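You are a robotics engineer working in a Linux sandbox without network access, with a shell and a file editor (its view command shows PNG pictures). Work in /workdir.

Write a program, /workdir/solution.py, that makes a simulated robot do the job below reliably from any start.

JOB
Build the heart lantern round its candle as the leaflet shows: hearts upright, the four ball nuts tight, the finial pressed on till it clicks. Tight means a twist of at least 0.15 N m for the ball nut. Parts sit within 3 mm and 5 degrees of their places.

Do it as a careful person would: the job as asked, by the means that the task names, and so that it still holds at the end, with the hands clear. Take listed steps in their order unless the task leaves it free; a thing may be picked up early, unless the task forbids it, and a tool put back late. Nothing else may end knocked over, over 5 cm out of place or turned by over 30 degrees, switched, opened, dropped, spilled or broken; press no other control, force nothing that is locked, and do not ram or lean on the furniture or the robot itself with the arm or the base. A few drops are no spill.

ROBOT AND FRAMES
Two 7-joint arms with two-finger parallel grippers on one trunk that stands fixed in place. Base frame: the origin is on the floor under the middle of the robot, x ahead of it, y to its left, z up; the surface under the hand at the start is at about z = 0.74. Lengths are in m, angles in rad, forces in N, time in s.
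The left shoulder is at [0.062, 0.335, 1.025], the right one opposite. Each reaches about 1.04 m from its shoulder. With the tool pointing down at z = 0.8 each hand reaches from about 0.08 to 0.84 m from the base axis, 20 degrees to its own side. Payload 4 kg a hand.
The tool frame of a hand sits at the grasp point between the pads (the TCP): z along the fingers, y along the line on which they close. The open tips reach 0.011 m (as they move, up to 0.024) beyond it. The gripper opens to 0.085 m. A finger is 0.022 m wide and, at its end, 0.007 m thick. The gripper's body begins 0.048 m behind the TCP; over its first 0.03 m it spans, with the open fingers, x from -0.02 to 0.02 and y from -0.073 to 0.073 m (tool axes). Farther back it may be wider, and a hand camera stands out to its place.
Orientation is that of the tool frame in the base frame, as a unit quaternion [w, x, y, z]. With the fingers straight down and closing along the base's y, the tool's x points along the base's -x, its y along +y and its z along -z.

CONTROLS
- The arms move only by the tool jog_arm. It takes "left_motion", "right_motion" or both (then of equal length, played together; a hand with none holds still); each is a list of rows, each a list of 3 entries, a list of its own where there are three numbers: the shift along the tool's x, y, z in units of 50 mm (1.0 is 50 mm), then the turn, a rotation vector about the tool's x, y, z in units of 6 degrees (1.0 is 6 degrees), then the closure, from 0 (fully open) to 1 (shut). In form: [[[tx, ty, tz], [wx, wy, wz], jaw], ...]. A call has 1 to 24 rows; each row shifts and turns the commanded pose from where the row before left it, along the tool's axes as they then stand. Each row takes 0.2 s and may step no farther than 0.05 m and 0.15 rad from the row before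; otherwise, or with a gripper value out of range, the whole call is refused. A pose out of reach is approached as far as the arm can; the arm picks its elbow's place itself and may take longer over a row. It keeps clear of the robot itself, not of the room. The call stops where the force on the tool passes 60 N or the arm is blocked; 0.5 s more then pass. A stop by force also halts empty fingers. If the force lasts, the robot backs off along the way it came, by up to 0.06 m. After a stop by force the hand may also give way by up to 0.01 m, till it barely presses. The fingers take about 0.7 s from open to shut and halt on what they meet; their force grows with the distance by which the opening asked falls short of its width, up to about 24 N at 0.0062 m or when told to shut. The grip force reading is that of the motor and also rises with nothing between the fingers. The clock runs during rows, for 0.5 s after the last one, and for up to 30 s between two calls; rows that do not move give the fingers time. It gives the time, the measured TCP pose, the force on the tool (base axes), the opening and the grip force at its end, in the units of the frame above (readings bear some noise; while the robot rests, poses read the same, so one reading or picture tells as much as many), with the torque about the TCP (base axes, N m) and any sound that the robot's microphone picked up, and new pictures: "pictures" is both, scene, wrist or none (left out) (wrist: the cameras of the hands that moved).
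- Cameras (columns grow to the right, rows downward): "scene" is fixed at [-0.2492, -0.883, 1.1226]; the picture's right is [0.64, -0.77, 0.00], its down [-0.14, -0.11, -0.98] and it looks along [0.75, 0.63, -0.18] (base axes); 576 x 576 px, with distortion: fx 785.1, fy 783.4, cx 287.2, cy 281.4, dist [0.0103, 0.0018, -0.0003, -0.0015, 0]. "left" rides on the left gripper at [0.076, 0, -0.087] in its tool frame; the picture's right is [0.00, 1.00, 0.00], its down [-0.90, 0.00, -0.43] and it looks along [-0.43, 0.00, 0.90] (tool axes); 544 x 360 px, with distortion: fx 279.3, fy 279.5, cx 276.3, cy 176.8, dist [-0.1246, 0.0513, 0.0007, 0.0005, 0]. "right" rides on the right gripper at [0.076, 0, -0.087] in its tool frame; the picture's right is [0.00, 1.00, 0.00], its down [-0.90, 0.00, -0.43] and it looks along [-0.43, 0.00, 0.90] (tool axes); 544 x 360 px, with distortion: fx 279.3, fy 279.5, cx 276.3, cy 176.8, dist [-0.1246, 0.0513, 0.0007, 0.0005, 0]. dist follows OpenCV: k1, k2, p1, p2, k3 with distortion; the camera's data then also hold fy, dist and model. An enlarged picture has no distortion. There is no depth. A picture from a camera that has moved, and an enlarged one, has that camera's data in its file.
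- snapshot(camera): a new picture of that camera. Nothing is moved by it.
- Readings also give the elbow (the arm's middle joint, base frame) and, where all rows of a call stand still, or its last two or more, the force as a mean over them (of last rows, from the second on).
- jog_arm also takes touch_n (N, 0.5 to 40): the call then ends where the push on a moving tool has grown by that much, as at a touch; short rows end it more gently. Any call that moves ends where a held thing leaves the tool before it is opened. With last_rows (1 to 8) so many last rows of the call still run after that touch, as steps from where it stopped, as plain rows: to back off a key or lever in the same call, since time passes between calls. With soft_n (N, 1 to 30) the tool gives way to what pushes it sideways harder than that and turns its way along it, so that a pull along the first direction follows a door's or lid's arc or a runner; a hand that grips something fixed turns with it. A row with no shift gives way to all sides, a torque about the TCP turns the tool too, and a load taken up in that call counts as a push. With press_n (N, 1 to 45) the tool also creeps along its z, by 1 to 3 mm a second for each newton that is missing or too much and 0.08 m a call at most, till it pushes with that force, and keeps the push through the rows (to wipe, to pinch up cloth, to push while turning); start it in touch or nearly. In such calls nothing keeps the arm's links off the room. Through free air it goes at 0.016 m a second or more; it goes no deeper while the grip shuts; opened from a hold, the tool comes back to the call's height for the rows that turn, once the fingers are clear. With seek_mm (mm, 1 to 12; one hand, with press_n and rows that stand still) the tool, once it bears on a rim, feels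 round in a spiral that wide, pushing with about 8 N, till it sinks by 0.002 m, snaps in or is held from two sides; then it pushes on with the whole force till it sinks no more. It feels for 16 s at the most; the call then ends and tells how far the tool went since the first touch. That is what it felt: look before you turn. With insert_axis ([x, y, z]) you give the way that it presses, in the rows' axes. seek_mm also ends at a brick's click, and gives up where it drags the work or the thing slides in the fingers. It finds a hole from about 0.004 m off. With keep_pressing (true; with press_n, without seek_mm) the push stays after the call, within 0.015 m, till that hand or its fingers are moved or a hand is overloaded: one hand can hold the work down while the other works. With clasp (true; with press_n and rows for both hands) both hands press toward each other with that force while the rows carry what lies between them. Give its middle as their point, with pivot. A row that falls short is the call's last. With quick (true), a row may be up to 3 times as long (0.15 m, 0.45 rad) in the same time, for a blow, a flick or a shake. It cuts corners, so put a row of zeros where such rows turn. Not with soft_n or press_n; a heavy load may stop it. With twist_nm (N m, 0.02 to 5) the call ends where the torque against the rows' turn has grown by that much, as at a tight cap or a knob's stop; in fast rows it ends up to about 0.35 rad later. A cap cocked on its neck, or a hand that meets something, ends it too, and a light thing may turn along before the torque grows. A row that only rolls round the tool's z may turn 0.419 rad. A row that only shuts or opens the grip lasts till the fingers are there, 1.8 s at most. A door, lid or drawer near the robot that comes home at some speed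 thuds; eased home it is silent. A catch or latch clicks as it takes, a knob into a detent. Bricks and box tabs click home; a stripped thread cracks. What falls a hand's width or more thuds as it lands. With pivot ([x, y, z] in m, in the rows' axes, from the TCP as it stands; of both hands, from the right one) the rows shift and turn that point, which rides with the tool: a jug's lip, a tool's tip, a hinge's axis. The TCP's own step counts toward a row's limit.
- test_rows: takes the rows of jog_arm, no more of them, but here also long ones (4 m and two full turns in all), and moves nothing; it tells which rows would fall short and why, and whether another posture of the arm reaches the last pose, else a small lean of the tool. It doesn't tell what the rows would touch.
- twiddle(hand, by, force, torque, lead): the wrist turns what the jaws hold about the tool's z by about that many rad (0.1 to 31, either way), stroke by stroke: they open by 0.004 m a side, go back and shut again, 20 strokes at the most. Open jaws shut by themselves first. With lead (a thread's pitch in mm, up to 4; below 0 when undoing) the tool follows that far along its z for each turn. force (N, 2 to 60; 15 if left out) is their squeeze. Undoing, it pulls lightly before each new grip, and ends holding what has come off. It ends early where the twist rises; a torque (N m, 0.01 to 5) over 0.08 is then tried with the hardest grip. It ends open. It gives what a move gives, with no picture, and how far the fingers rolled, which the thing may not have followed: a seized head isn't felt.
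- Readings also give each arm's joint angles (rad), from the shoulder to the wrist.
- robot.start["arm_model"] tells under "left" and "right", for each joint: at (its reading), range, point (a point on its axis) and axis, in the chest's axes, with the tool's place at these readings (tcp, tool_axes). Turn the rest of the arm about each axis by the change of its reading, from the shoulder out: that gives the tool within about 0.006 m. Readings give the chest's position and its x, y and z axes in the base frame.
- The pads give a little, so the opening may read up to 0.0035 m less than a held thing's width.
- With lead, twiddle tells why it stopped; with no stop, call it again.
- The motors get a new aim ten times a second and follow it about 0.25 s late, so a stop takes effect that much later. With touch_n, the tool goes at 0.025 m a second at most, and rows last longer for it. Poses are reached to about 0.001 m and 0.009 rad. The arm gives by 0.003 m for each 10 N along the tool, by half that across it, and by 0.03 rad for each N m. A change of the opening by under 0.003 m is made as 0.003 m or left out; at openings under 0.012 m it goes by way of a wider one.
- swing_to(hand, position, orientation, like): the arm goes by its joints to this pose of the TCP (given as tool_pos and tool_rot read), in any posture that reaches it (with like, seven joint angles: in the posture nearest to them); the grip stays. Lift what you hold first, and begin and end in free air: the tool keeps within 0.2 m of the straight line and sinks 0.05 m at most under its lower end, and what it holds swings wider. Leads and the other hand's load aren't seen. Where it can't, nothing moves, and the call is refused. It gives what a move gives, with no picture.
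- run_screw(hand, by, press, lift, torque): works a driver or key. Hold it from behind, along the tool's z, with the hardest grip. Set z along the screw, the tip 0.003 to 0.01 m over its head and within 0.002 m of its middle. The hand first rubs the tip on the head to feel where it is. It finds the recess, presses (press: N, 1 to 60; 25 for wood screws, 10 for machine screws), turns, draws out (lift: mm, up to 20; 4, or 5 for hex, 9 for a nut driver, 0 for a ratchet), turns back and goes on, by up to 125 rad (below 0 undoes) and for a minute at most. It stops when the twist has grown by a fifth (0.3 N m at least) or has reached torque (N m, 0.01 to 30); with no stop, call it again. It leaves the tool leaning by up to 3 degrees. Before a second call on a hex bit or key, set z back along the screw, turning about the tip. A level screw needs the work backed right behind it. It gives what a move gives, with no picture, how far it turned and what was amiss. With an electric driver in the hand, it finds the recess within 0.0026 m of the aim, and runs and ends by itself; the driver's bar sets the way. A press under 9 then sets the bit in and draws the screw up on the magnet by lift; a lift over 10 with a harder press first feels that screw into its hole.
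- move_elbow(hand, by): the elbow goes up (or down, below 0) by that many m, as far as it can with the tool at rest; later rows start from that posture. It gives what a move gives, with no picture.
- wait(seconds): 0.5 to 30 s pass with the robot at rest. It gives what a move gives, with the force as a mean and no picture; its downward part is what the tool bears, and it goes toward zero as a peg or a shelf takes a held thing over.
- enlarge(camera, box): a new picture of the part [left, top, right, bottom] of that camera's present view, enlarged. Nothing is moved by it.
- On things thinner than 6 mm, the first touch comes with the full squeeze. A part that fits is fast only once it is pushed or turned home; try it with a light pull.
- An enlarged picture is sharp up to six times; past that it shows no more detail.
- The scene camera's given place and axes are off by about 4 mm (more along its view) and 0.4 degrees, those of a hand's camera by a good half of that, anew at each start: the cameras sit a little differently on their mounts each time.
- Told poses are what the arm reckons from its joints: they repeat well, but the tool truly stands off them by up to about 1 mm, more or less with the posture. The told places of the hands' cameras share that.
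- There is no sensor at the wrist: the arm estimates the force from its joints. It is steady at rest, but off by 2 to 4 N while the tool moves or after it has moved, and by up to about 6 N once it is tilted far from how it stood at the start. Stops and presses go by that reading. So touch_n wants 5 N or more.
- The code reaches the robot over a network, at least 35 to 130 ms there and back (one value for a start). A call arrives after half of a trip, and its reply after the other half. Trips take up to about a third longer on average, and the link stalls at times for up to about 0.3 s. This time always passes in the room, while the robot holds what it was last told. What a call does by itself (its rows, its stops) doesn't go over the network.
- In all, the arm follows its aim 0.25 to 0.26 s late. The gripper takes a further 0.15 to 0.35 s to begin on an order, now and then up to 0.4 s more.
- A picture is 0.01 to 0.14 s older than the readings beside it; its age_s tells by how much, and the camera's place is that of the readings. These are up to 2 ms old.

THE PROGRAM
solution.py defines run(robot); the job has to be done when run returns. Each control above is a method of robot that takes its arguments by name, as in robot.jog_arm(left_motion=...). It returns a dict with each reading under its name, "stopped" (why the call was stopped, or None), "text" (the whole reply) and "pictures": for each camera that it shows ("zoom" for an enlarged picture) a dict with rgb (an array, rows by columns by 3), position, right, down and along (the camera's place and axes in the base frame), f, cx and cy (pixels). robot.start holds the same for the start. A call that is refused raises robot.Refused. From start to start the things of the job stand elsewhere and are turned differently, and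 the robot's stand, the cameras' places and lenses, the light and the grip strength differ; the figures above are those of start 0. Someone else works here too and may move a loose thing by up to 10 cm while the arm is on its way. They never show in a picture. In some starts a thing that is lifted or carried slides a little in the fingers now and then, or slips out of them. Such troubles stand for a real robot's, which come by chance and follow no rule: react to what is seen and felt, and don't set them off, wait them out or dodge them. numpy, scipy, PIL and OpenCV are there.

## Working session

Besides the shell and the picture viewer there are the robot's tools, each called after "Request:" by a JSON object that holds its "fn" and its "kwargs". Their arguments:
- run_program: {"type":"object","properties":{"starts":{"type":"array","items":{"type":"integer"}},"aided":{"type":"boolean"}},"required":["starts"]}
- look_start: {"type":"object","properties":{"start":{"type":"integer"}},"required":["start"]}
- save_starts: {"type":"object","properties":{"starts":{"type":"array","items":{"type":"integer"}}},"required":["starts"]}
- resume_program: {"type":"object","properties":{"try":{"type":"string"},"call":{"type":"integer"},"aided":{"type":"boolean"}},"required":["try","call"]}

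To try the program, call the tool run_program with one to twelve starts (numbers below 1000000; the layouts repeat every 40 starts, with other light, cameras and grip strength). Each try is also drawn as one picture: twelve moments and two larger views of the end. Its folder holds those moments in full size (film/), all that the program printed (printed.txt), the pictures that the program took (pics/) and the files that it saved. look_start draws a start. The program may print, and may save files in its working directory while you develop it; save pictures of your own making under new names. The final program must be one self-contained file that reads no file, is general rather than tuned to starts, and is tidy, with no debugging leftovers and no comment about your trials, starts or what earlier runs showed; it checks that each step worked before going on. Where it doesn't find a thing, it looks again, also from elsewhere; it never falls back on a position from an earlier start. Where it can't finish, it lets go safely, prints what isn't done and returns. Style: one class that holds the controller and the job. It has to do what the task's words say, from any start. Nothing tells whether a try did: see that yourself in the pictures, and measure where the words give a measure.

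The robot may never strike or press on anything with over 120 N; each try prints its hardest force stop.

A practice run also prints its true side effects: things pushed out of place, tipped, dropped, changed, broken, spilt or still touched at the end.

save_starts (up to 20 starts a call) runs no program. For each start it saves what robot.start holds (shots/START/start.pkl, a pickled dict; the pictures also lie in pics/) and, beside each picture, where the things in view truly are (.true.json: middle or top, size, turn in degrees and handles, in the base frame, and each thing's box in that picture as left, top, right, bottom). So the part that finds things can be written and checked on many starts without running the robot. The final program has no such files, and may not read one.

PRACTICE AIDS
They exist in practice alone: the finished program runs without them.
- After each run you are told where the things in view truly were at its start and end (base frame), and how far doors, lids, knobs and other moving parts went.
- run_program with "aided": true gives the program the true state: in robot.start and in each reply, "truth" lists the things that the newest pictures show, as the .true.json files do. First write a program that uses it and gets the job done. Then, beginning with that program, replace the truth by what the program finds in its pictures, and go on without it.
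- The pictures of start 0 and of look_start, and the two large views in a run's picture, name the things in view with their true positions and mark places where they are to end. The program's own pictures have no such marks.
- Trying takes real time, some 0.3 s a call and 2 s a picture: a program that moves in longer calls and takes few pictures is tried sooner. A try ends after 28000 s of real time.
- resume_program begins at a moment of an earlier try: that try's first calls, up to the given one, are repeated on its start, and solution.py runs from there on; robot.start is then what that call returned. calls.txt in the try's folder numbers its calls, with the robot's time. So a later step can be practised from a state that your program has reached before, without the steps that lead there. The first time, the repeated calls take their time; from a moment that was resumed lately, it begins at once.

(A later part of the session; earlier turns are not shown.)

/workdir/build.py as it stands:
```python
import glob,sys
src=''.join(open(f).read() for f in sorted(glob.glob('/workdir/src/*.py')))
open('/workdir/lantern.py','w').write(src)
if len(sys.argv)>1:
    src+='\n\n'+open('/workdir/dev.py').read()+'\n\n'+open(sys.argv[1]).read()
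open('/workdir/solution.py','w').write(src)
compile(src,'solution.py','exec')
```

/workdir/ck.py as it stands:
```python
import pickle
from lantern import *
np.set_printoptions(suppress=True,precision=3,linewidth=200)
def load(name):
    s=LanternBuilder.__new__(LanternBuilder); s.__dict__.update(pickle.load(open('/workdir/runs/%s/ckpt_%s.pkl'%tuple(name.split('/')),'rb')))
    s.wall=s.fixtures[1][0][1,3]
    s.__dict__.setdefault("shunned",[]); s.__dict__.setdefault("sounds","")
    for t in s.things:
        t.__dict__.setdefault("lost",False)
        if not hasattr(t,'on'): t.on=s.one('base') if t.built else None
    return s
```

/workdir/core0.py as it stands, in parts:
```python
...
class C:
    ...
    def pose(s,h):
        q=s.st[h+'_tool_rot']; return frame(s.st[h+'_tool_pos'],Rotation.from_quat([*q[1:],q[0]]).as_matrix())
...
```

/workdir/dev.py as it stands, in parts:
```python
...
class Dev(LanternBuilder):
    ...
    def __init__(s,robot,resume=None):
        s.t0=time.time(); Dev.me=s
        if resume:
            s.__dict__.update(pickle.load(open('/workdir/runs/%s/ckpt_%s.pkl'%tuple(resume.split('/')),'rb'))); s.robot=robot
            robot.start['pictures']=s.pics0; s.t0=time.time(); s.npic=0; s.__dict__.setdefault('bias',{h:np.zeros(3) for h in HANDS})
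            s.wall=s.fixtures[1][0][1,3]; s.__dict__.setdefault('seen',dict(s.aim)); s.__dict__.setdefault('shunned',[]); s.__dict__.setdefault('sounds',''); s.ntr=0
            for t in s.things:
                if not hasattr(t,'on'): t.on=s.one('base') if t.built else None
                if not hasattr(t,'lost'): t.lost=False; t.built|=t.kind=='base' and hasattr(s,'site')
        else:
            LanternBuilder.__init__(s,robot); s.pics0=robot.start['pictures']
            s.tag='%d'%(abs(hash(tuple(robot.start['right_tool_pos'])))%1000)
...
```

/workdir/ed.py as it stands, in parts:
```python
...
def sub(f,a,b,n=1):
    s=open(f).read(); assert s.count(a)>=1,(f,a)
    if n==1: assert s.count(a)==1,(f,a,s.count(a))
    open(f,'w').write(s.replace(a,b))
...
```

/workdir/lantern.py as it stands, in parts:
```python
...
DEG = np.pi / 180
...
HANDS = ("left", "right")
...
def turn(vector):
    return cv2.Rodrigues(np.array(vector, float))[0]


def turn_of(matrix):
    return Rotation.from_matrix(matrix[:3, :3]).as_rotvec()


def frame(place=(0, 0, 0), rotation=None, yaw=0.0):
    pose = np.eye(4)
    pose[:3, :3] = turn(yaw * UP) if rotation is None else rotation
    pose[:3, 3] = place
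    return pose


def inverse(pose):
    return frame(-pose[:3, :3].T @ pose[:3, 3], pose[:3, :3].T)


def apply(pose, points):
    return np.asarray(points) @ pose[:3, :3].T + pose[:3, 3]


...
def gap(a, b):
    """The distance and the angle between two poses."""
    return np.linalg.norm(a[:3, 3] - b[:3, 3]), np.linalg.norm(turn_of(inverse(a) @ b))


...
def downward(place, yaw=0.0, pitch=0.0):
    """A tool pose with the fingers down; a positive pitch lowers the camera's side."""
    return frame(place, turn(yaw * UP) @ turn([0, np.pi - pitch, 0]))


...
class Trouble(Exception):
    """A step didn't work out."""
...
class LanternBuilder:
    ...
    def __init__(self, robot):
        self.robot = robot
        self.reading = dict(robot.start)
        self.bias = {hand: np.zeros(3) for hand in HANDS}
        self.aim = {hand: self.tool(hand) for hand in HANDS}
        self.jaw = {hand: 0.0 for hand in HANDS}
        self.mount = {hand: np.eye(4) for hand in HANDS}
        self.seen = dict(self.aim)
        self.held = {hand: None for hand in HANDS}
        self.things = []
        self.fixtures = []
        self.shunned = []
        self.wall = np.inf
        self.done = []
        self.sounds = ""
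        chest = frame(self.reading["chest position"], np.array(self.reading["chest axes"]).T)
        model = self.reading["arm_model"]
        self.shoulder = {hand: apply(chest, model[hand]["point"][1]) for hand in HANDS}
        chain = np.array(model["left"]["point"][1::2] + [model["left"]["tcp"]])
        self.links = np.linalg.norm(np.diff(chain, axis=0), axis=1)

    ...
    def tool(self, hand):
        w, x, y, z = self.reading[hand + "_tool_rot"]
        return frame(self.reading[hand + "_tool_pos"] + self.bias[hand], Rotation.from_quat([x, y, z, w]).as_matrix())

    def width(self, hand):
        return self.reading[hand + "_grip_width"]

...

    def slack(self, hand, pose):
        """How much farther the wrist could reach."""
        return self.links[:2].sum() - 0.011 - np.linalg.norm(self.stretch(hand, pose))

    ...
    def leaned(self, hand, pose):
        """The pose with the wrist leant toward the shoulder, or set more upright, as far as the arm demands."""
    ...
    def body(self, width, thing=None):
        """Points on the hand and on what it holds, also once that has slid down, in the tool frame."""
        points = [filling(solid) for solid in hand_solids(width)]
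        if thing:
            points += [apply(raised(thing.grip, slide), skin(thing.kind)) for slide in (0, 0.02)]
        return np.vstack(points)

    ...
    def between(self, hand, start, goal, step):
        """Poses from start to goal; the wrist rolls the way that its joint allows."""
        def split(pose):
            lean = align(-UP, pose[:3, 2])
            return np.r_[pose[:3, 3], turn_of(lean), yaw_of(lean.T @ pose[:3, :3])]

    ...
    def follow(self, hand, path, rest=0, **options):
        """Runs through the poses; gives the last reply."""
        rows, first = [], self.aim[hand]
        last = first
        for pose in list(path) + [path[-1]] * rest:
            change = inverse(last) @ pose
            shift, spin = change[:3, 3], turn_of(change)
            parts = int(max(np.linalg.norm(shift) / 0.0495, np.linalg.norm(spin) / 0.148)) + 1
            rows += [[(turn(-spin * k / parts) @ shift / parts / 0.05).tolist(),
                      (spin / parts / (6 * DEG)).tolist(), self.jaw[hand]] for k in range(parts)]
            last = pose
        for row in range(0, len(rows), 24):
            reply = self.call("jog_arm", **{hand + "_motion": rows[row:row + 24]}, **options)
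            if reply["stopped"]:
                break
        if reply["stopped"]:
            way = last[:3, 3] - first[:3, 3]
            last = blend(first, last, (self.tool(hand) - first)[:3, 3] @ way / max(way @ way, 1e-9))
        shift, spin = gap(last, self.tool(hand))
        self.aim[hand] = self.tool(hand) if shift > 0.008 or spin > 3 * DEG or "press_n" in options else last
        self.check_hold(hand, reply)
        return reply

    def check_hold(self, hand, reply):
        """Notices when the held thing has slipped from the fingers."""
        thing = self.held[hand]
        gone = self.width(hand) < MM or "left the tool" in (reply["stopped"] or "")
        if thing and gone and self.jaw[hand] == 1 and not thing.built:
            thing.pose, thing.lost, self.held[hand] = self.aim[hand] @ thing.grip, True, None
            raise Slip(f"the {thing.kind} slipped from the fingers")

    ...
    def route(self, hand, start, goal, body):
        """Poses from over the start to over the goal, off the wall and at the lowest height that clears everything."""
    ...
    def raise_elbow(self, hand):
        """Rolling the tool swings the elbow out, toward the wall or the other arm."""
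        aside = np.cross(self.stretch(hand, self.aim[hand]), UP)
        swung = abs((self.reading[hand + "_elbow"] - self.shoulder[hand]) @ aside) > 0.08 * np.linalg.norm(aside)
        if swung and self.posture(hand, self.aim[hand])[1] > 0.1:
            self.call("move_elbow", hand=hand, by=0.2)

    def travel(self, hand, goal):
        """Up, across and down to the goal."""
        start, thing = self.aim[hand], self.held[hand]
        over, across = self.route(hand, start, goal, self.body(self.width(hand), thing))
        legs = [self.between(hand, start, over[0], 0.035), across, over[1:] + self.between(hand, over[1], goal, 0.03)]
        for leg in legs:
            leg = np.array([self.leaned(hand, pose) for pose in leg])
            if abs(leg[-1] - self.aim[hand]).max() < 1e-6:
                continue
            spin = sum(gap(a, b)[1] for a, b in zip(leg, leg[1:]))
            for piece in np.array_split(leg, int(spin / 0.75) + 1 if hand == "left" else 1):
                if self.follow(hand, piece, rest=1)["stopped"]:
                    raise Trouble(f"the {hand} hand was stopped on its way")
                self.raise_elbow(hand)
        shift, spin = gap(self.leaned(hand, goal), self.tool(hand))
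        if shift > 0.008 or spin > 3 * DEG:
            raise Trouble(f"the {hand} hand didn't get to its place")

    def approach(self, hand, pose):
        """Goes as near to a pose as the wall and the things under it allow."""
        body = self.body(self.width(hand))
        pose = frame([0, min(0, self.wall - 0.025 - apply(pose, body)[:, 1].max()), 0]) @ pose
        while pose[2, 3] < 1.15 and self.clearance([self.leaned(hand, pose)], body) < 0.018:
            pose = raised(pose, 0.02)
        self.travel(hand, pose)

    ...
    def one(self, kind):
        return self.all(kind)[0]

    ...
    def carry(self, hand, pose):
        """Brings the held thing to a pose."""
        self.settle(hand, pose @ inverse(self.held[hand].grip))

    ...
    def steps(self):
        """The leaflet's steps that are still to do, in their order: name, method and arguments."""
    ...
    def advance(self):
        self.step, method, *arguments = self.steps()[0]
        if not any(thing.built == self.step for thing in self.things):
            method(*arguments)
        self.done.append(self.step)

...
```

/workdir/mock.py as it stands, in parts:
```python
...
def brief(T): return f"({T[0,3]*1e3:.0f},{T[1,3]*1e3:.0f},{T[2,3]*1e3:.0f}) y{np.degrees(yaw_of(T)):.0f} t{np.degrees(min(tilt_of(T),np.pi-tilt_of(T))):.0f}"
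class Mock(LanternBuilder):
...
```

Request:
{"fn": "run_program", "kwargs": {"starts": [178]}}

```text
start 178: the program crashed; ended at 61 s after 42 calls; force stops 0; side effects: none; picture: runs/039_start178/film.png
truly, at the start (base frame, m): lantern base middle [0.576, -0.009, 0.749], turned 96.0 degrees; corner post middle [0.617, 0.493, 0.821], turned -84.0 degrees; red heart panel middle [0.682, -0.228, 0.807], turned -97.0 degrees; corner post middle [0.623, 0.436, 0.821], turned -84.0 degrees; pink heart panel middle [0.667, -0.355, 0.807], turned -97.0 degrees; corner post middle [0.629, 0.378, 0.821], turned -84.0 degrees; red heart panel middle [0.612, -0.348, 0.807], turned -97.0 degrees; corner post middle [0.635, 0.32, 0.821], turned -84.0 degrees; pink heart panel middle [0.628, -0.221, 0.807], turned -97.0 degrees; gold candle cup middle [0.531, 0.397, 0.769], turned -84.0 degrees; battery pillar candle middle [0.401, 0.171, 0.784], turned 29.0 degrees; lantern roof middle [0.489, -0.269, 0.787], turned -97.0 degrees; ball nut middle [0.37, 0.417, 0.751], turned 128.0 degrees; ball nut middle [0.469, 0.458, 0.766], turned 168.0 degrees; ball nut middle [0.536, 0.177, 0.751], turned -47.0 degrees; ball nut middle [0.479, 0.344, 0.766], turned 177.0 degrees
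truly, at the end (base frame, m): lantern base middle [0.576, -0.009, 0.749], turned 96.0 degrees; corner post middle [0.617, 0.493, 0.821], turned -84.0 degrees; red heart panel middle [0.682, -0.228, 0.807], turned -97.0 degrees; corner post middle [0.623, 0.436, 0.821], turned -84.0 degrees; pink heart panel middle [0.667, -0.355, 0.807], turned -97.0 degrees; corner post middle [0.629, 0.378, 0.821], turned -84.0 degrees; red heart panel middle [0.612, -0.348, 0.807], turned -97.0 degrees; corner post middle [0.635, 0.32, 0.821], turned -84.0 degrees; pink heart panel middle [0.628, -0.221, 0.807], turned -97.0 degrees; gold candle cup middle [0.531, 0.397, 0.769], turned -84.0 degrees; battery pillar candle middle [0.401, 0.171, 0.784], turned 29.0 degrees; lantern roof middle [0.489, -0.269, 0.787], turned -97.0 degrees; ball nut middle [0.37, 0.417, 0.751], turned 128.0 degrees; ball nut middle [0.469, 0.458, 0.766], turned 168.0 degrees; ball nut middle [0.536, 0.177, 0.751], turned -47.0 degrees; ball nut middle [0.479, 0.344, 0.766], turned 177.0 degrees
go [ 0.04  0.47 -0.09  1.36 -0.17  1.02 -1.99] [0.2487, 0.3271, 1.401] [ 0.11  0.46  0.    1.36 -0.22  1.02 -1.97]
go [ 0.37  0.61  0.08  1.09  0.25  1.36 -2.15] [0.2881, 0.2481, 1.3689] [ 0.34  0.62  0.    1.08  0.3   1.37 -2.19]
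go [ 0.53  0.8   0.18  0.88  0.48  1.63 -2.1 ] [0.325, 0.18, 1.3159] [ 0.47  0.81  0.    0.86  0.59  1.67 -2.16]
go [ 0.62  1.04  0.29  0.67  0.67  1.87 -1.92] [0.3589, 0.1229, 1.2369] [ 0.55  1.05  0.    0.64  0.88  1.95 -1.99]
up [ 0.62  1.04  0.28  0.67  0.67  1.87 -1.92] [0.3589, 0.1229, 1.2369] [ 0.55  1.04  0.    0.64  0.88  1.95 -1.99]
     [] None
up [ 0.62  1.04  0.28  0.67  0.67  1.87 -1.92] [0.3589, 0.1229, 1.2369] [ 0.55  1.04  0.    0.64  0.88  1.95 -1.99]
     [] None
up [ 0.62  1.04  0.28  0.67  0.67  1.87 -1.92] [0.3589, 0.1229, 1.2369] [ 0.55  1.04  0.    0.64  0.88  1.95 -1.99]
     [] None
go [ 0.49  0.75  0.13  0.93  0.44  1.57 -2.12] [0.317, 0.1991, 1.3312] [ 0.45  0.76  0.    0.92  0.52  1.61 -2.18]
go [ 0.25  0.54  0.01  1.21  0.11  1.21 -2.12] [0.2689, 0.281, 1.387] [ 0.26  0.54  0.    1.2   0.12  1.21 -2.14]
go [-0.04  0.46 -0.13  1.42 -0.28  0.96 -1.91] [0.2441, 0.3422, 1.403] [ 0.06  0.45  0.    1.42 -0.36  0.97 -1.87]
go [-0.38  0.5  -0.37  1.59 -0.74  0.85 -1.55] [0.2441, 0.4111, 1.3939] [-0.13  0.47  0.    1.61 -0.93  0.96 -1.43]
  REFUSED move_elbow 0.5 is not a number from -0.4 to 0.4
Traceback (most recent call last):
  File "solution.py", line 2123, in run
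    go(A,4); up(3); go(B,8); up(4); go(A,4); up(3); go(B,4); up(2,.5)
                                                             ~~^^^^^^
  File "solution.py", line 2118, in up
    r=s.call('move_elbow',hand='left',by=by); note('up'); print('    ',[k for k in r['text'].split('\n') if 'elbow' in k.lower() and 'left_elbow' not in k and 'right_elbow' not in k], r['stopped'])
  File "solution.py", line 1989, in call
    try: r=LanternBuilder.call(s,control,**a)
           ~~~~~~~~~~~~~~~~~~~^^^^^^^^^^^^^^^
  File "solution.py", line 433, in call
    reply = getattr(self.robot, control)(**arguments)
Refused: 0.5 is not a number from -0.4 to 0.4
```

```bash
cd /workdir && cat runs/039_start178/printed.txt | head -70 | cut -c1-200
```

```text
start [-0.02  0.2   0.15  1.53 -0.03  1.42  0.18] [0.1431, 0.3381, 1.4371] [-0.13  0.2   0.    1.53  0.    1.42  0.12]
(638.0,243.0,1030.0) y90.0 t57.0 (630.0,203.0,1030.0) y119.0 t45.0
go [ 0.19  0.7   0.1   0.84 -0.06  1.61 -0.12] [0.327, 0.285, 1.3467] [ 0.16  0.7   0.    0.83 -0.    1.61 -0.16]
go [ 0.37  0.75  0.26  0.79  0.06  1.66 -0.56] [0.3309, 0.232, 1.331] [ 0.28  0.76  0.    0.77  0.24  1.68 -0.66]
go [ 0.53  0.84  0.42  0.75  0.18  1.72 -0.99] [0.3351, 0.177, 1.3049] [ 0.39  0.83  0.    0.72  0.47  1.77 -1.13]
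go [ 0.65  0.95  0.58  0.72  0.26  1.76 -1.4 ] [0.3368, 0.1269, 1.268] [ 0.48  0.93  0.    0.68  0.68  1.86 -1.57]
go [ 0.74  1.08  0.73  0.68  0.34  1.8  -1.79] [0.3402, 0.084, 1.2191] [ 0.55  1.05  0.    0.64  0.88  1.95 -1.99]
up [ 0.66  1.05  0.42  0.67  0.56  1.84 -1.88] [0.353, 0.111, 1.2329] [ 0.55  1.05  0.    0.64  0.88  1.95 -1.99]
     [] None
up [ 0.58  1.03  0.16  0.67  0.76  1.9  -1.96] [0.3649, 0.135, 1.239] [ 0.55  1.05  0.    0.64  0.88  1.95 -1.99]
     [] None
up [ 0.58  1.03  0.16  0.67  0.76  1.9  -1.96] [0.3649, 0.135, 1.239] [ 0.55  1.05  0.    0.64  0.88  1.95 -1.99]
     [] None
go [ 0.52  0.86  0.08  0.82  0.61  1.72 -2.09] [0.3401, 0.1771, 1.2988] [ 0.5   0.87  0.    0.81  0.66  1.75 -2.12]
go [ 0.39  0.7  -0.03  0.99  0.47  1.52 -2.19] [0.313, 0.232, 1.3459] [ 0.41  0.71  0.    0.98  0.45  1.52 -2.19]
go [ 0.29  0.61 -0.07  1.1   0.34  1.37 -2.21] [0.293, 0.265, 1.3689] [ 0.34  0.62  0.    1.09  0.3   1.37 -2.19]
go [ 0.18  0.54 -0.13  1.21  0.19  1.21 -2.18] [0.2741, 0.2979, 1.386] [ 0.26  0.54  0.    1.2   0.12  1.21 -2.14]
go [ 0.03  0.49 -0.19  1.31  0.01  1.07 -2.1 ] [0.258, 0.3291, 1.396] [ 0.16  0.48  0.    1.32 -0.09  1.07 -2.03]
go [-0.13  0.47 -0.27  1.42 -0.19  0.95 -1.97] [0.246, 0.3589, 1.4012] [ 0.06  0.45  0.    1.42 -0.36  0.97 -1.87]
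go [-0.3   0.48 -0.37  1.5  -0.42  0.88 -1.81] [0.243, 0.3921, 1.3989] [-0.04  0.45  0.    1.51 -0.64  0.94 -1.67]
go [-0.48  0.54 -0.53  1.58 -0.62  0.81 -1.64] [0.2453, 0.4339, 1.3881] [-0.13  0.47  0.    1.6  -0.93  0.97 -1.44]
up [-0.37  0.5  -0.35  1.59 -0.74  0.86 -1.56] [0.2449, 0.4088, 1.3941] [-0.13  0.47  0.    1.6  -0.92  0.97 -1.44]
     [] None
up [-0.38  0.5  -0.35  1.59 -0.74  0.86 -1.56] [0.2449, 0.4088, 1.3941] [-0.13  0.47  0.    1.6  -0.93  0.96 -1.44]
     [] None
up [-0.38  0.5  -0.35  1.59 -0.74  0.86 -1.56] [0.2449, 0.4088, 1.3941] [-0.13  0.47  0.    1.6  -0.93  0.96 -1.44]
     [] None
up [-0.38  0.5  -0.35  1.59 -0.74  0.86 -1.56] [0.2449, 0.4088, 1.3941] [-0.13  0.47  0.    1.6  -0.93  0.96 -1.44]
     [] None
go [ 0.04  0.47 -0.09  1.36 -0.17  1.02 -1.99] [0.2487, 0.3271, 1.401] [ 0.11  0.46  0.    1.36 -0.22  1.02 -1.97]
go [ 0.37  0.61  0.08  1.09  0.25  1.36 -2.15] [0.2881, 0.2481, 1.3689] [ 0.34  0.62  0.    1.08  0.3   1.37 -2.19]
go [ 0.53  0.8   0.18  0.88  0.48  1.63 -2.1 ] [0.325, 0.18, 1.3159] [ 0.47  0.81  0.    0.86  0.59  1.67 -2.16]
go [ 0.62  1.04  0.29  0.67  0.67  1.87 -1.92] [0.3589, 0.1229, 1.2369] [ 0.55  1.05  0.    0.64  0.88  1.95 -1.99]
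up [ 0.62  1.04  0.28  0.67  0.67  1.87 -1.92] [0.3589, 0.1229, 1.2369] [ 0.55  1.04  0.    0.64  0.88  1.95 -1.99]
     [] None
up [ 0.62  1.04  0.28  0.67  0.67  1.87 -1.92] [0.3589, 0.1229, 1.2369] [ 0.55  1.04  0.    0.64  0.88  1.95 -1.99]
     [] None
up [ 0.62  1.04  0.28  0.67  0.67  1.87 -1.92] [0.3589, 0.1229, 1.2369] [ 0.55  1.04  0.    0.64  0.88  1.95 -1.99]
     [] None
go [ 0.49  0.75  0.13  0.93  0.44  1.57 -2.12] [0.317, 0.1991, 1.3312] [ 0.45  0.76  0.    0.92  0.52  1.61 -2.18]
go [ 0.25  0.54  0.01  1.21  0.11  1.21 -2.12] [0.2689, 0.281, 1.387] [ 0.26  0.54  0.    1.2   0.12  1.21 -2.14]
go [-0.04  0.46 -0.13  1.42 -0.28  0.96 -1.91] [0.2441, 0.3422, 1.403] [ 0.06  0.45  0.    1.42 -0.36  0.97 -1.87]
go [-0.38  0.5  -0.37  1.59 -0.74  0.85 -1.55] [0.2441, 0.4111, 1.3939] [-0.13  0.47  0.    1.61 -0.93  0.96 -1.43]
  REFUSED move_elbow 0.5 is not a number from -0.4 to 0.4
Traceback (most recent call last):
  File "solution.py", line 2123, in run
    go(A,4); up(3); go(B,8); up(4); go(A,4); up(3); go(B,4); up(2,.5)
                                                             ~~^^^^^^
  File "solution.py", line 2118, in up
    r=s.call('move_elbow',hand='left',by=by); note('up'); print('    ',[k for k in r['text'].split('\n') if 'elbow' in k.lower() and 'left_elbow' not in k and 'right_elbow' not in k], r['stopped'])
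  File "solution.py", line 1989, in call
    try: r=LanternBuilder.call(s,control,**a)
           ~~~~~~~~~~~~~~~~~~~^^^^^^^^^^^^^^^
  File "solution.py", line 433, in call
    reply = getattr(self.robot, control)(**arguments)
Refused: 0.5 is not a number from -0.4 to 0.4
```

```bash
cd /workdir; cat mock.py; cat > ik.py <<'E'
from lantern import *
class Arm:
    def __init__(s,reading,hand):
        m=reading['arm_model'][hand]; s.at=np.array(m['at']); s.P=np.array(m['point'])+reading['chest position']; s.A=np.array(m['axis'])
        s.T=frame(np.array(m['tcp'])+reading['chest position'],np.array(m['tool_axes']).T); s.q=np.array(reading[hand+'_joint angles']); s.W=np.ones(7); s.lam=.02
    def fk(s,q):
        G=np.eye(4); P=[];A=[]
        for p,a,d in zip(s.P,s.A,q-s.at):
            P.append(apply(G,p)); A.append(G[:3,:3]@a); R=turn(a*d); G=G@frame(p-R@p,R)
        T=G@s.T; P=np.array(P);A=np.array(A)
        return T,P,np.vstack([np.cross(A,T[:3,3]-P).T,A.T])
    def to(s,goal,n=3):
        for _ in range(40):
            T,P,J=s.fk(s.q); e=np.r_[goal[:3,3]-T[:3,3],turn_of(goal[:3,:3]@T[:3,:3].T)]
            if abs(e).max()<1e-3: break
            Jw=J*s.W; dq=s.W*(Jw.T@np.linalg.solve(Jw@Jw.T+s.lam**2*np.eye(6),e)); s.q=s.q+dq*min(1,.08/abs(dq).max())
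        return P[3]
E
cat > t48.py <<'E'
import ck; from ik import *
s=ck.load('038_start178/finding_the_parts'); a=Arm(s.reading,'left')
A=downward([.638,.243,1.03],np.radians(-90),np.radians(-57)); B=downward([.63,.203,1.03],np.radians(-61),np.radians(45))
def go(start,goal,n):
    s.reading['left_joint angles']=list(a.q)
    for p in np.array_split(np.array(s.between('left',start,goal,.04)),n):
        for x in p: e=a.to(x)
        print(np.round(a.q,2),np.round(e,3))
a.q=np.array([0.19,0.7,0.1,0.84,-0.06,1.61,-0.12]); go(downward([.638,.243,1.05],np.pi),A,4); print()
a.q=np.array([0.58,1.03,0.16,0.67,0.76,1.9,-1.96]); go(A,B,8); print()
a.q=np.array([-0.38,0.5,-0.35,1.59,-0.74,0.86,-1.56]); go(B,A,4)
E
python3 t48.py
```

```text
import pickle,sys,traceback
from lantern import *
import ck
def brief(T): return f"({T[0,3]*1e3:.0f},{T[1,3]*1e3:.0f},{T[2,3]*1e3:.0f}) y{np.degrees(yaw_of(T)):.0f} t{np.degrees(min(tilt_of(T),np.pi-tilt_of(T))):.0f}"
class Mock(LanternBuilder):
    loud=False; want=0
    def __init__(s,name):
        s.__dict__.update(ck.load(name).__dict__); s.robot=SimpleNamespace(Refused=KeyError); s.bias={h:np.zeros(3) for h in HANDS}; s.seen=dict(s.aim); s.P=dict(s.aim); s.rows=0; s.step='x'; s.done=[]; s.notes=[]
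        for h in HANDS: s.sync(h)
    def sync(s,h):
        P=s.P[h]; s.reading[h+'_tool_pos']=P[:3,3].copy(); x,y,z,w=Rotation.from_matrix(P[:3,:3]).as_quat(); s.reading[h+'_tool_rot']=[w,x,y,z]
        s.reading[h+'_joint angles']=s.posture(h,P); s.reading[h+'_elbow']=s.shoulder[h]+.4*UP
    def call(s,control,**a):
        r={'stopped':None,'heard':'snap' if 'press_n' in a else None}
        s.sounds+=r['heard'] or ''
        if control=='twiddle': r.update({'stopped':'rose to the torque','fingers rolled':a['by']}); s.reading[a['hand']+'_grip_width']=.032
        for h in HANDS:
            for t,w,j in a.get(h+'_motion',[]):
                s.P[h]=s.P[h]@frame(np.array(t)*.05,turn(np.array(w)*6*DEG)); s.rows+=1
                q=s.posture(h,s.P[h])
                if s.slack(h,s.P[h])<-.006 or abs(q[5])<.15 or abs(q[4])>2.4 or abs(q[5])>2.08 or abs(q[3])>2.5 or abs(q[6])>2.95: print('   !!reach',h,brief(s.P[h]),q.round(2),round(s.slack(h,s.P[h]),3),[f.name for f in traceback.extract_stack()][-6:-2])
                s.reading[h+'_grip_width']=(1-j)*OPENING if j<1 else (girth(s.held[h].kind,inverse(s.held[h].grip)) if s.held[h] else s.want)
            s.sync(h)
            if s.loud and h+'_motion' in a: print('  ',h[0],brief(s.P[h]),s.posture(h,s.P[h]).round(1))
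        return r
    def feel(s,hand,goal,force=8):
        t=s.held[hand]; who=sys._getframe(1).f_code.co_name
        if who=='set_on_stud': goal=raised(goal,.008)
        if who=='insert': goal=raised(goal,.006)
        if who=='walk_round': goal=raised(goal,.015)
        if who=='drag': goal=raised(goal,.022)
        if who=='fit_panel': goal=raised(goal,.009)
        if who=='lift_by_rim': s.want=.01
        if who=='hand_over': s.want=.013
        s.move(hand,goal); return 0
    def plan(s,hand,thing,goals,holds=None):
        out=LanternBuilder.plan(s,hand,thing,goals,holds)
        if out[1] is not None: s.want=girth(thing.kind,out[1])-.001
        return out
    def spot(s,*a): pass
    def put_aside(s,t): s.notes.append('aside '+t.kind); LanternBuilder.put_aside(s,t)
    def meeting(s,t,h):
        p=LanternBuilder.meeting(s,t,h); print("   meet",*[brief(p@x) for x in h]); return p
    def turn_over(s,t,a,b,h):
        p=t.pose; s.picks=[]; LanternBuilder.turn_over(s,t,a,b,h); print('   turn',t.kind,round(np.degrees(tilt_of(a))),brief(p),'|',' > '.join(s.picks))
    def set_jaw(s,h,w):
        getattr(s,'picks',[]).append(f'{brief(s.aim[h])} s{s.strain(h,s.aim[h]):.2f}'); return LanternBuilder.set_jaw(s,h,w)
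    def look(s,hand): return SimpleNamespace(tool=s.P[hand])
    def sight(s,hand,slides=None): s.seen[hand]=s.P[hand]; return s.held[hand].grip,1
    def find_stud(s,hand,seat): return (s.one('base').pose@seat)[:3,3]
    def examine(s,nut):
        if not all(s.reaches('left',p) for p in s.round_views(nut)) or s.clearance(s.round_views(nut),s.body(.04),[nut])<.02: s.put_aside(nut); print('   aside')
        s.use('left')
        for p in s.round_views(nut): s.approach('left',p)
        if not hasattr(nut,'ex'):
            nut.ex=1
            if s.tilts: t=s.tilts.pop(); nut.pose=frame([*nut.pose[:2,3],s.surface(nut.pose[:3,3])],yaw=np.random.rand()*6)@tipped(t*DEG)
if __name__=='__main__':
    for name in sys.argv[1:]:
        s=Mock(name); s.tilts=[120,130,160]; print(name)
        for nm,step,*a in s.steps()[13:]:
            try: step(*a)
            except Trouble as e: print('  ',nm,e); break
        else: s.withdraw(); print('  ok',s.rows)
[ 0.37  0.75  0.26  0.79  0.07  1.66 -0.56] [0.33  0.231 1.332]
[ 0.53  0.84  0.42  0.75  0.18  1.71 -0.99] [0.334 0.177 1.305]
[ 0.65  0.95  0.58  0.71  0.26  1.76 -1.39] [0.338 0.127 1.267]
[ 0.74  1.08  0.73  0.68  0.33  1.8  -1.78] [0.34  0.083 1.218]

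[ 0.51  0.86  0.07  0.82  0.61  1.73 -2.1 ] [0.342 0.178 1.298]
[ 0.4   0.7  -0.01  0.98  0.46  1.52 -2.18] [0.313 0.229 1.345]
[ 0.3   0.61 -0.06  1.1   0.33  1.37 -2.2 ] [0.293 0.264 1.369]
[ 0.18  0.54 -0.12  1.21  0.19  1.21 -2.18] [0.274 0.297 1.386]
[ 0.03  0.49 -0.19  1.31  0.02  1.07 -2.1 ] [0.257 0.329 1.396]
[-0.13  0.47 -0.28  1.41 -0.19  0.95 -1.98] [0.246 0.36  1.401]
[-0.3   0.48 -0.39  1.5  -0.41  0.87 -1.82] [0.242 0.393 1.399]
[-0.47  0.53 -0.51  1.58 -0.63  0.82 -1.63] [0.245 0.431 1.389]

[ 0.04  0.47 -0.1   1.37 -0.16  1.01 -1.99] [0.249 0.329 1.401]
[ 0.36  0.61  0.06  1.1   0.26  1.35 -2.16] [0.288 0.25  1.369]
[ 0.52  0.81  0.15  0.88  0.49  1.64 -2.1 ] [0.327 0.183 1.315]
[ 0.61  1.04  0.25  0.67  0.69  1.88 -1.93] [0.361 0.126 1.237]
```

```bash
cd /workdir && grep -l "Mock" t*.py; cat > mock2.py <<'E'
"""whole job with the arm's least-motion IK; reports how near the left elbow comes to the wall"""
import glob,os,io,contextlib
from mock import *
from ik import Arm
class Mock2(Mock):
    def __init__(s,name):
        s.arm=None; Mock.__init__(s,name); r=ck.load(name).reading; s.arm={h:Arm(r,h) for h in HANDS}; s.low=[]; s.calls=0
        for h in HANDS: s.sync(h)
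    def sync(s,h):
        Mock.sync(s,h)
        if s.arm: a=s.arm[h]; s.reading[h+'_joint angles']=a.q.copy(); s.reading[h+'_elbow']=a.fk(a.q)[1][3]
    def call(s,control,**a):
        s.calls+=1
        if control=='move_elbow':
            arm=s.arm[a['hand']]; went=0
            while went<.45:
                T,P,J=arm.fk(arm.q); n=np.linalg.svd(J)[2][-1]; n=n/abs(n).max()*.05; q=arm.q.copy()
                dz=arm.fk(q+n)[1][3][2]-P[3][2]
                if abs(dz)<.002: break
                arm.q=q+n*np.sign(dz); arm.to(s.P[a['hand']]); went+=.05
            s.sync(a['hand']); return {'stopped':None}
        for h in HANDS:
            P=s.P[h]
            for t,w,j in a.get(h+'_motion',[]):
                P=P@frame(np.array(t)*.05,turn(np.array(w)*6*DEG)); e=s.arm[h].to(P)
                if h=='left': s.low.append((s.wall-e[1],s.step,brief(P),s.arm[h].q.round(1),[f.name for f in traceback.extract_stack()][-7:-2] if s.wall-e[1]<.11 else ''))
        return Mock.call(s,control,**a)
    def recover(s,t): t.lost=False
    def find_grooves(s,hand,side,seat):
        goal=s.one('base').pose@seat; s.carry(hand,goal@frame([0,0,.182])); return goal
def latest(k,name):
    for d in sorted(glob.glob('runs/03[4-8]_start*'),reverse=True):
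        if int(d.split('start')[1])%40==k and os.path.exists(f'{d}/ckpt_{name}.pkl'): return d[5:]+'/'+name
if __name__=='__main__':
    first=sys.argv[1]
    for k in map(int,sys.argv[2:]):
        np.random.seed(k); name=latest(k,first)
        if not name: continue
        s=Mock2(name); s.tilts=[120,130,160,115]; out='ok'; s.done=list(ck.load(name).done)
        with contextlib.redirect_stdout(io.StringIO()):
            try:
                while s.steps(): s.advance()
            except Trouble as e: out=f'{s.step}: {e}'
        low={}
        for m in s.low: low[m[1]]=min(low.get(m[1],m),m,key=lambda m:m[0])
        print(k,'wall %.3f'%s.wall,out,'calls',s.calls,'least %.3f'%min(m[0] for m in s.low),flush=True)
        for m in low.values():
            if m[0]<.10: print('     %.3f'%m[0],*m[1:],flush=True)
E
(timeout 560 python3 mock2.py finding_the_parts 9 4 8 11 13 > o1.txt 2>&1 &  timeout 560 python3 mock2.py finding_the_parts 17 19 10 15 1 > o2.txt 2>&1; wait); cat o1.txt o2.txt | cut -c1-230
```

```text
t32.py
t38.py
t39.py
9 wall 0.540 ok calls 803 least 0.031
     0.031 nut 3 (629,203,842) y120 t45 [-0.6  0.9 -0.7  1.8 -0.7  0.4 -1.3] ['turn_over', 'set_down', 'carry', 'settle', 'travel']
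     0.095 nut 4 (603,283,848) y-75 t10 [-0.4  0.8 -0.6  1.5  0.4  0.9  1. ] ['turn_over', 'take', 'grasp', 'settle', 'travel']
4 wall 0.540 ok calls 833 least 0.081
     0.081 nut 4 (456,427,819) y-107 t0 [-0.5  0.6 -0.4  1.9  0.4  0.7  1.7] ['fit_nut', 'stand_up', 'examine', 'approach', 'travel']
8 wall 0.540 ok calls 826 least 0.056
     0.056 nut 2 (621,271,838) y-60 t27 [-0.5  0.8 -0.6  1.6  0.   0.6  1.1] ['turn_over', 'take', 'grasp', 'settle', 'travel']
     0.079 nut 3 (602,323,846) y-93 t13 [-0.4  1.  -0.7  1.2  0.4  1.3  1.4] ['turn_over', 'take', 'grasp', 'settle', 'travel']
     0.090 nut 4 (597,318,848) y-93 t8 [-0.4  0.9 -0.6  1.3  0.4  1.2  1.3] ['turn_over', 'take', 'grasp', 'settle', 'travel']
11 wall 0.540 ok calls 823 least 0.083
     0.083 nut 1 (628,228,863) y-120 t57 [-0.3  1.4 -0.6  0.5 -0.3  1.8  2.1] ['turn_over', 'take', 'grasp', 'settle', 'travel']
     0.092 nut 2 (628,228,863) y-120 t57 [-0.3  1.4 -0.5  0.5 -0.4  1.9  2.1] ['turn_over', 'take', 'grasp', 'settle', 'travel']
     0.089 nut 3 (668,385,819) y-116 t0 [-0.3  1.  -0.5  1.1  0.5  1.1  1.8] ['fit_nut', 'stand_up', 'examine', 'approach', 'travel']
     0.084 nut 4 (640,411,975) y-113 t0 [-0.4  0.8 -0.6  1.   0.4  1.4  1.8] ['fit_nut', 'stand_up', 'examine', 'approach', 'travel']
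     0.093 the finial (549,277,921) y-75 t12 [-0.5  0.6 -0.7  1.6  0.3  1.   1. ] ['shift', 'set_down', 'carry', 'settle', 'travel']
13 wall 0.540 ok calls 810 least 0.061
     0.077 nut 1 (582,234,811) y120 t45 [-0.4  0.8 -0.3  1.9 -1.3  0.5 -0.6] ['stand_up', 'turn_over', 'turn_over', 'set_down', 'release']
     0.072 nut 2 (639,203,922) y120 t45 [-0.5  0.7 -0.6  1.7 -0.7  0.6 -1.5] ['turn_over', 'set_down', 'carry', 'settle', 'travel']
     0.061 nut 3 (639,203,922) y120 t45 [-0.5  0.7 -0.6  1.7 -0.6  0.5 -1.5] ['turn_over', 'set_down', 'carry', 'settle', 'travel']
     0.069 nut 4 (639,203,922) y120 t45 [-0.5  0.7 -0.6  1.7 -0.6  0.5 -1.5] ['turn_over', 'set_down', 'carry', 'settle', 'travel']
17 wall 0.540 ok calls 785 least 0.096
     0.096 nut 3 (464,393,778) y-60 t0 [-0.4  0.7 -0.4  2.   0.5  0.6  0.8] ['turn_over', 'stage', 'shift', 'take', 'move']
19 wall 0.540 ok calls 822 least 0.061
     0.061 nut 2 (513,269,838) y-57 t22 [-0.5  0.8 -0.6  1.7  0.1  0.8  1. ] ['turn_over', 'take', 'grasp', 'settle', 'travel']
     0.097 nut 3 (518,268,846) y-60 t16 [-0.5  0.6 -0.6  1.9  0.2  0.6  0.8] ['turn_over', 'take', 'grasp', 'settle', 'travel']
     0.069 the finial (538,272,922) y-75 t18 [-0.6  0.6 -0.8  1.7  0.2  0.9  1.1] ['shift', 'set_down', 'carry', 'settle', 'travel']
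10 wall 0.557 ok calls 825 least 0.099
     0.099 nut 3 (651,344,788) y-135 t16 [-0.3  1.2 -0.6  0.9  0.3  1.4  2.3] ['turn_over', 'take', 'grasp', 'feel', 'move']
15 wall 0.561 ok calls 818 least 0.093
     0.093 nut 4 (688,433,819) y-111 t0 [-0.4  1.  -0.5  1.   0.5  1.2  1.8] ['fit_nut', 'stand_up', 'examine', 'approach', 'travel']
1 wall 0.575 ok calls 785 least 0.076
     0.076 nut 2 (620,314,838) y-105 t27 [-0.5  1.  -0.6  1.2  0.1  1.2  1.9] ['turn_over', 'take', 'grasp', 'settle', 'travel']
     0.083 nut 4 (660,459,819) y-109 t0 [-0.5  1.  -0.6  1.1  0.5  1.1  1.8] ['fit_nut', 'stand_up', 'examine', 'approach', 'travel']
```

```bash
cd /workdir && cp -r src src_038 && python3 - <<'E'
from ed import *
sub(M,'''        chest = frame(self.reading["chest position"], np.array(self.reading["chest axes"]).T)
        model = self.reading["arm_model"]
        self.shoulder = {hand: apply(chest, model[hand]["point"][1]) for hand in HANDS}
''','''        self.chest = frame(self.reading["chest position"], np.array(self.reading["chest axes"]).T)
        model = self.reading["arm_model"]
        self.shoulder = {hand: apply(self.chest, model[hand]["point"][1]) for hand in HANDS}
''')
sub(M,'''    def slack(self, hand, pose):''','''    def kinematics(self, hand, joints):
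        """The tool pose, the elbow and the Jacobian at these joint angles."""
        model, pose, points, axes = self.reading["arm_model"][hand], self.chest, [], []
        for point, axis, change in zip(np.array(model["point"]), np.array(model["axis"]), joints - model["at"]):
            points.append(apply(pose, point))
            axes.append(pose[:3, :3] @ axis)
            pose = pose @ frame(point, turn(change * axis)) @ frame(-point)
        pose = pose @ frame(model["tcp"], np.array(model["tool_axes"]).T)
        return pose, points[3], np.vstack([np.cross(axes, pose[:3, 3] - points).T, np.transpose(axes)])

    def elbow_room(self, joints, path):
        """How near the left elbow comes to the wall, as the arm follows a path with the least motion of its joints."""
        least = np.inf
        for goal in np.repeat(path, 4, axis=0):
            pose, elbow, jacobian = self.kinematics("left", joints)
            miss = np.r_[(goal - pose)[:3, 3], turn_of(goal @ inverse(pose))]
            step = jacobian.T @ np.linalg.solve(jacobian @ jacobian.T + 4e-4 * np.eye(6), miss)
            joints, least = joints + step / max(1, 6 * abs(step).max()), min(least, self.wall - elbow[1])
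        return least

    def slack(self, hand, pose):''')
sub(M,'''        shift, spin = gap(last, self.tool(hand))
        self.aim[hand] = self.tool(hand) if shift > 0.008 or spin > 3 * DEG or "press_n" in options else last
        self.check_hold(hand, reply)
        return reply
''','''        self.aim[hand] = self.tool(hand) if "press_n" in options else last
        self.aim.update({side: self.tool(side) for side in HANDS if not self.arrived(side, self.aim[side])})
        self.check_hold(hand, reply)
        return reply

    def arrived(self, hand, pose):
        shift, spin = gap(pose, self.tool(hand))
        return shift < 0.008 and spin < 3 * DEG
''')
between(M,'''    def travel(self, hand, goal):''','''    def approach(self''','''    def tuck_elbow(self, path):
        """Swings the left elbow inward till it will stay clear of the wall along a path."""
        aim = self.aim["left"]
        for _ in range(6):
            joints = np.array(self.reading["left_joint angles"])
            if self.elbow_room(joints, path) > 0.095:
                return
            swing = np.linalg.svd(self.kinematics("left", joints)[2])[2][-1]
            like = min((joints + way * swing for way in (-0.35, 0.35)), key=lambda like: self.kinematics("left", like)[1][1])
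            self.check_hold("left", self.call(
                "swing_to", hand="left", position=(aim[:3, 3] - self.bias["left"]).tolist(), like=like.tolist(),
                orientation=np.roll(Rotation.from_matrix(aim[:3, :3]).as_quat(), 1).tolist()))

    def travel(self, hand, goal):
        """Up, across and down to the goal."""
        start, thing = self.aim[hand], self.held[hand]
        over, across = self.route(hand, start, goal, self.body(self.width(hand), thing))
        legs = [self.between(hand, start, over[0], 0.035), across, over[1:] + self.between(hand, over[1], goal, 0.03)]
        for k, leg in enumerate(legs):
            leg = [self.leaned(hand, pose) for pose in leg]
            if abs(leg[-1] - self.aim[hand]).max() < 1e-6:
                continue
            if k and hand == "left":
                self.tuck_elbow(leg)
            if self.follow(hand, leg, rest=1)["stopped"]:
                raise Trouble(f"the {hand} hand was stopped on its way")
            self.raise_elbow(hand)
        if not self.arrived(hand, self.leaned(hand, goal)):
            raise Trouble(f"the {hand} hand didn't get to its place")

''')
sub('ck.py','''    s.wall=''','''    s.chest=frame(s.reading["chest position"],np.array(s.reading["chest axes"]).T)
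    s.wall=''')
sub('dev.py',"s.wall=s.fixtures[1][0][1,3];","s.wall=s.fixtures[1][0][1,3]; s.chest=frame(s.reading['chest position'],np.array(s.reading['chest axes']).T);")
sub('mock2.py','''        if control=='move_elbow':''','''        if control=='swing_to':
            arm=s.arm['left']; q0=arm.q.copy(); arm.q=np.array(a['like']); arm.to(s.P['left']); T=arm.fk((q0+arm.q)/2)[0]; s.swings.append(gap(T,s.P['left']))
            s.sync('left'); return {'stopped':None}
        if control=='move_elbow':''')
sub('mock2.py',"s.low=[];","s.low=[]; s.swings=[]; s.inward=[];")
sub('mock2.py',"                if h=='left': s.low","                if h=='left': s.inward.append((e[2],s.arm[h].q[2],abs(s.arm[h].q[6]),-abs(s.arm[h].q[5]),abs(s.arm[h].q[5])))\n                if h=='left': s.low")
sub('mock2.py',"'least %.3f'%min(m[0] for m in s.low),","'least %.3f'%min(m[0] for m in s.low),'swings',len(s.swings),np.max(s.swings+[(0,0)],0),'low z %.2f'%np.min(s.inward,0)[0],np.max(s.inward,0)[1:],")
sub('mock2.py',"m[0]<.10","m[0]<.09")
E
cat ed.py | head -20; python3 build.py && (timeout 560 python3 mock2.py finding_the_parts 9 4 8 11 13 > o1.txt 2>&1 &  timeout 560 python3 mock2.py finding_the_parts 17 19 10 15 1 > o2.txt 2>&1; wait); cat o1.txt o2.txt | cut -c1-230
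```

```text
import re
def sub(f,a,b,n=1):
    s=open(f).read(); assert s.count(a)>=1,(f,a)
    if n==1: assert s.count(a)==1,(f,a,s.count(a))
    open(f,'w').write(s.replace(a,b))
def between(f,a,b,new):
    s=open(f).read(); i=s.index(a); j=s.index(b,i) if b else len(s); open(f,'w').write(s[:i]+new+s[j:])
P="/workdir/src/75_panel.py"
H,K,M,V,F,G,J,T,R=['/workdir/src/%s.py'%n for n in '10_head 20_kit 30_motion 40_vision 50_find 60_handle 70_job 80_top 90_run'.split()]
9 wall 0.540 ok calls 639 least 0.087 swings 1 [0.002 0.006] low z 1.07 [ 0.899  2.288 -0.387  1.871]
     0.087 nut 3 (612,234,811) y120 t45 [-0.4  0.8 -0.3  1.8 -1.2  0.6 -0.8] ['stand_up', 'turn_over', 'turn_over', 'set_down', 'release']
4 wall 0.540 ok calls 643 least 0.107 swings 6 [0.002 0.007] low z 1.11 [ 0.948  2.269 -0.352  1.961]
8 wall 0.540 ok calls 652 least 0.102 swings 6 [0.002 0.007] low z 1.05 [ 0.953  2.305 -0.379  1.825]
11 wall 0.540 ok calls 649 least 0.096 swings 9 [0.002 0.007] low z 1.08 [ 0.951  2.261 -0.276  1.885]
13 wall 0.540 ok calls 639 least 0.096 swings 8 [0.002 0.006] low z 1.04 [ 1.003  2.284 -0.537  1.881]
17 wall 0.540 ok calls 624 least 0.097 swings 1 [0.002 0.005] low z 1.08 [ 0.814  2.138 -0.511  1.955]
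19 wall 0.540 ok calls 654 least 0.097 swings 6 [0.002 0.008] low z 1.07 [ 1.013  2.255 -0.377  1.988]
10 wall 0.557 ok calls 661 least 0.101 swings 4 [0.002 0.006] low z 1.05 [ 0.884  2.305 -0.38   1.875]
15 wall 0.561 ok calls 633 least 0.100 swings 2 [0.002 0.006] low z 1.07 [ 0.96   2.312 -0.373  1.977]
1 wall 0.575 ok calls 613 least 0.100 swings 2 [0.002 0.006] low z 1.06 [ 0.984  2.334 -0.331  1.841]
```

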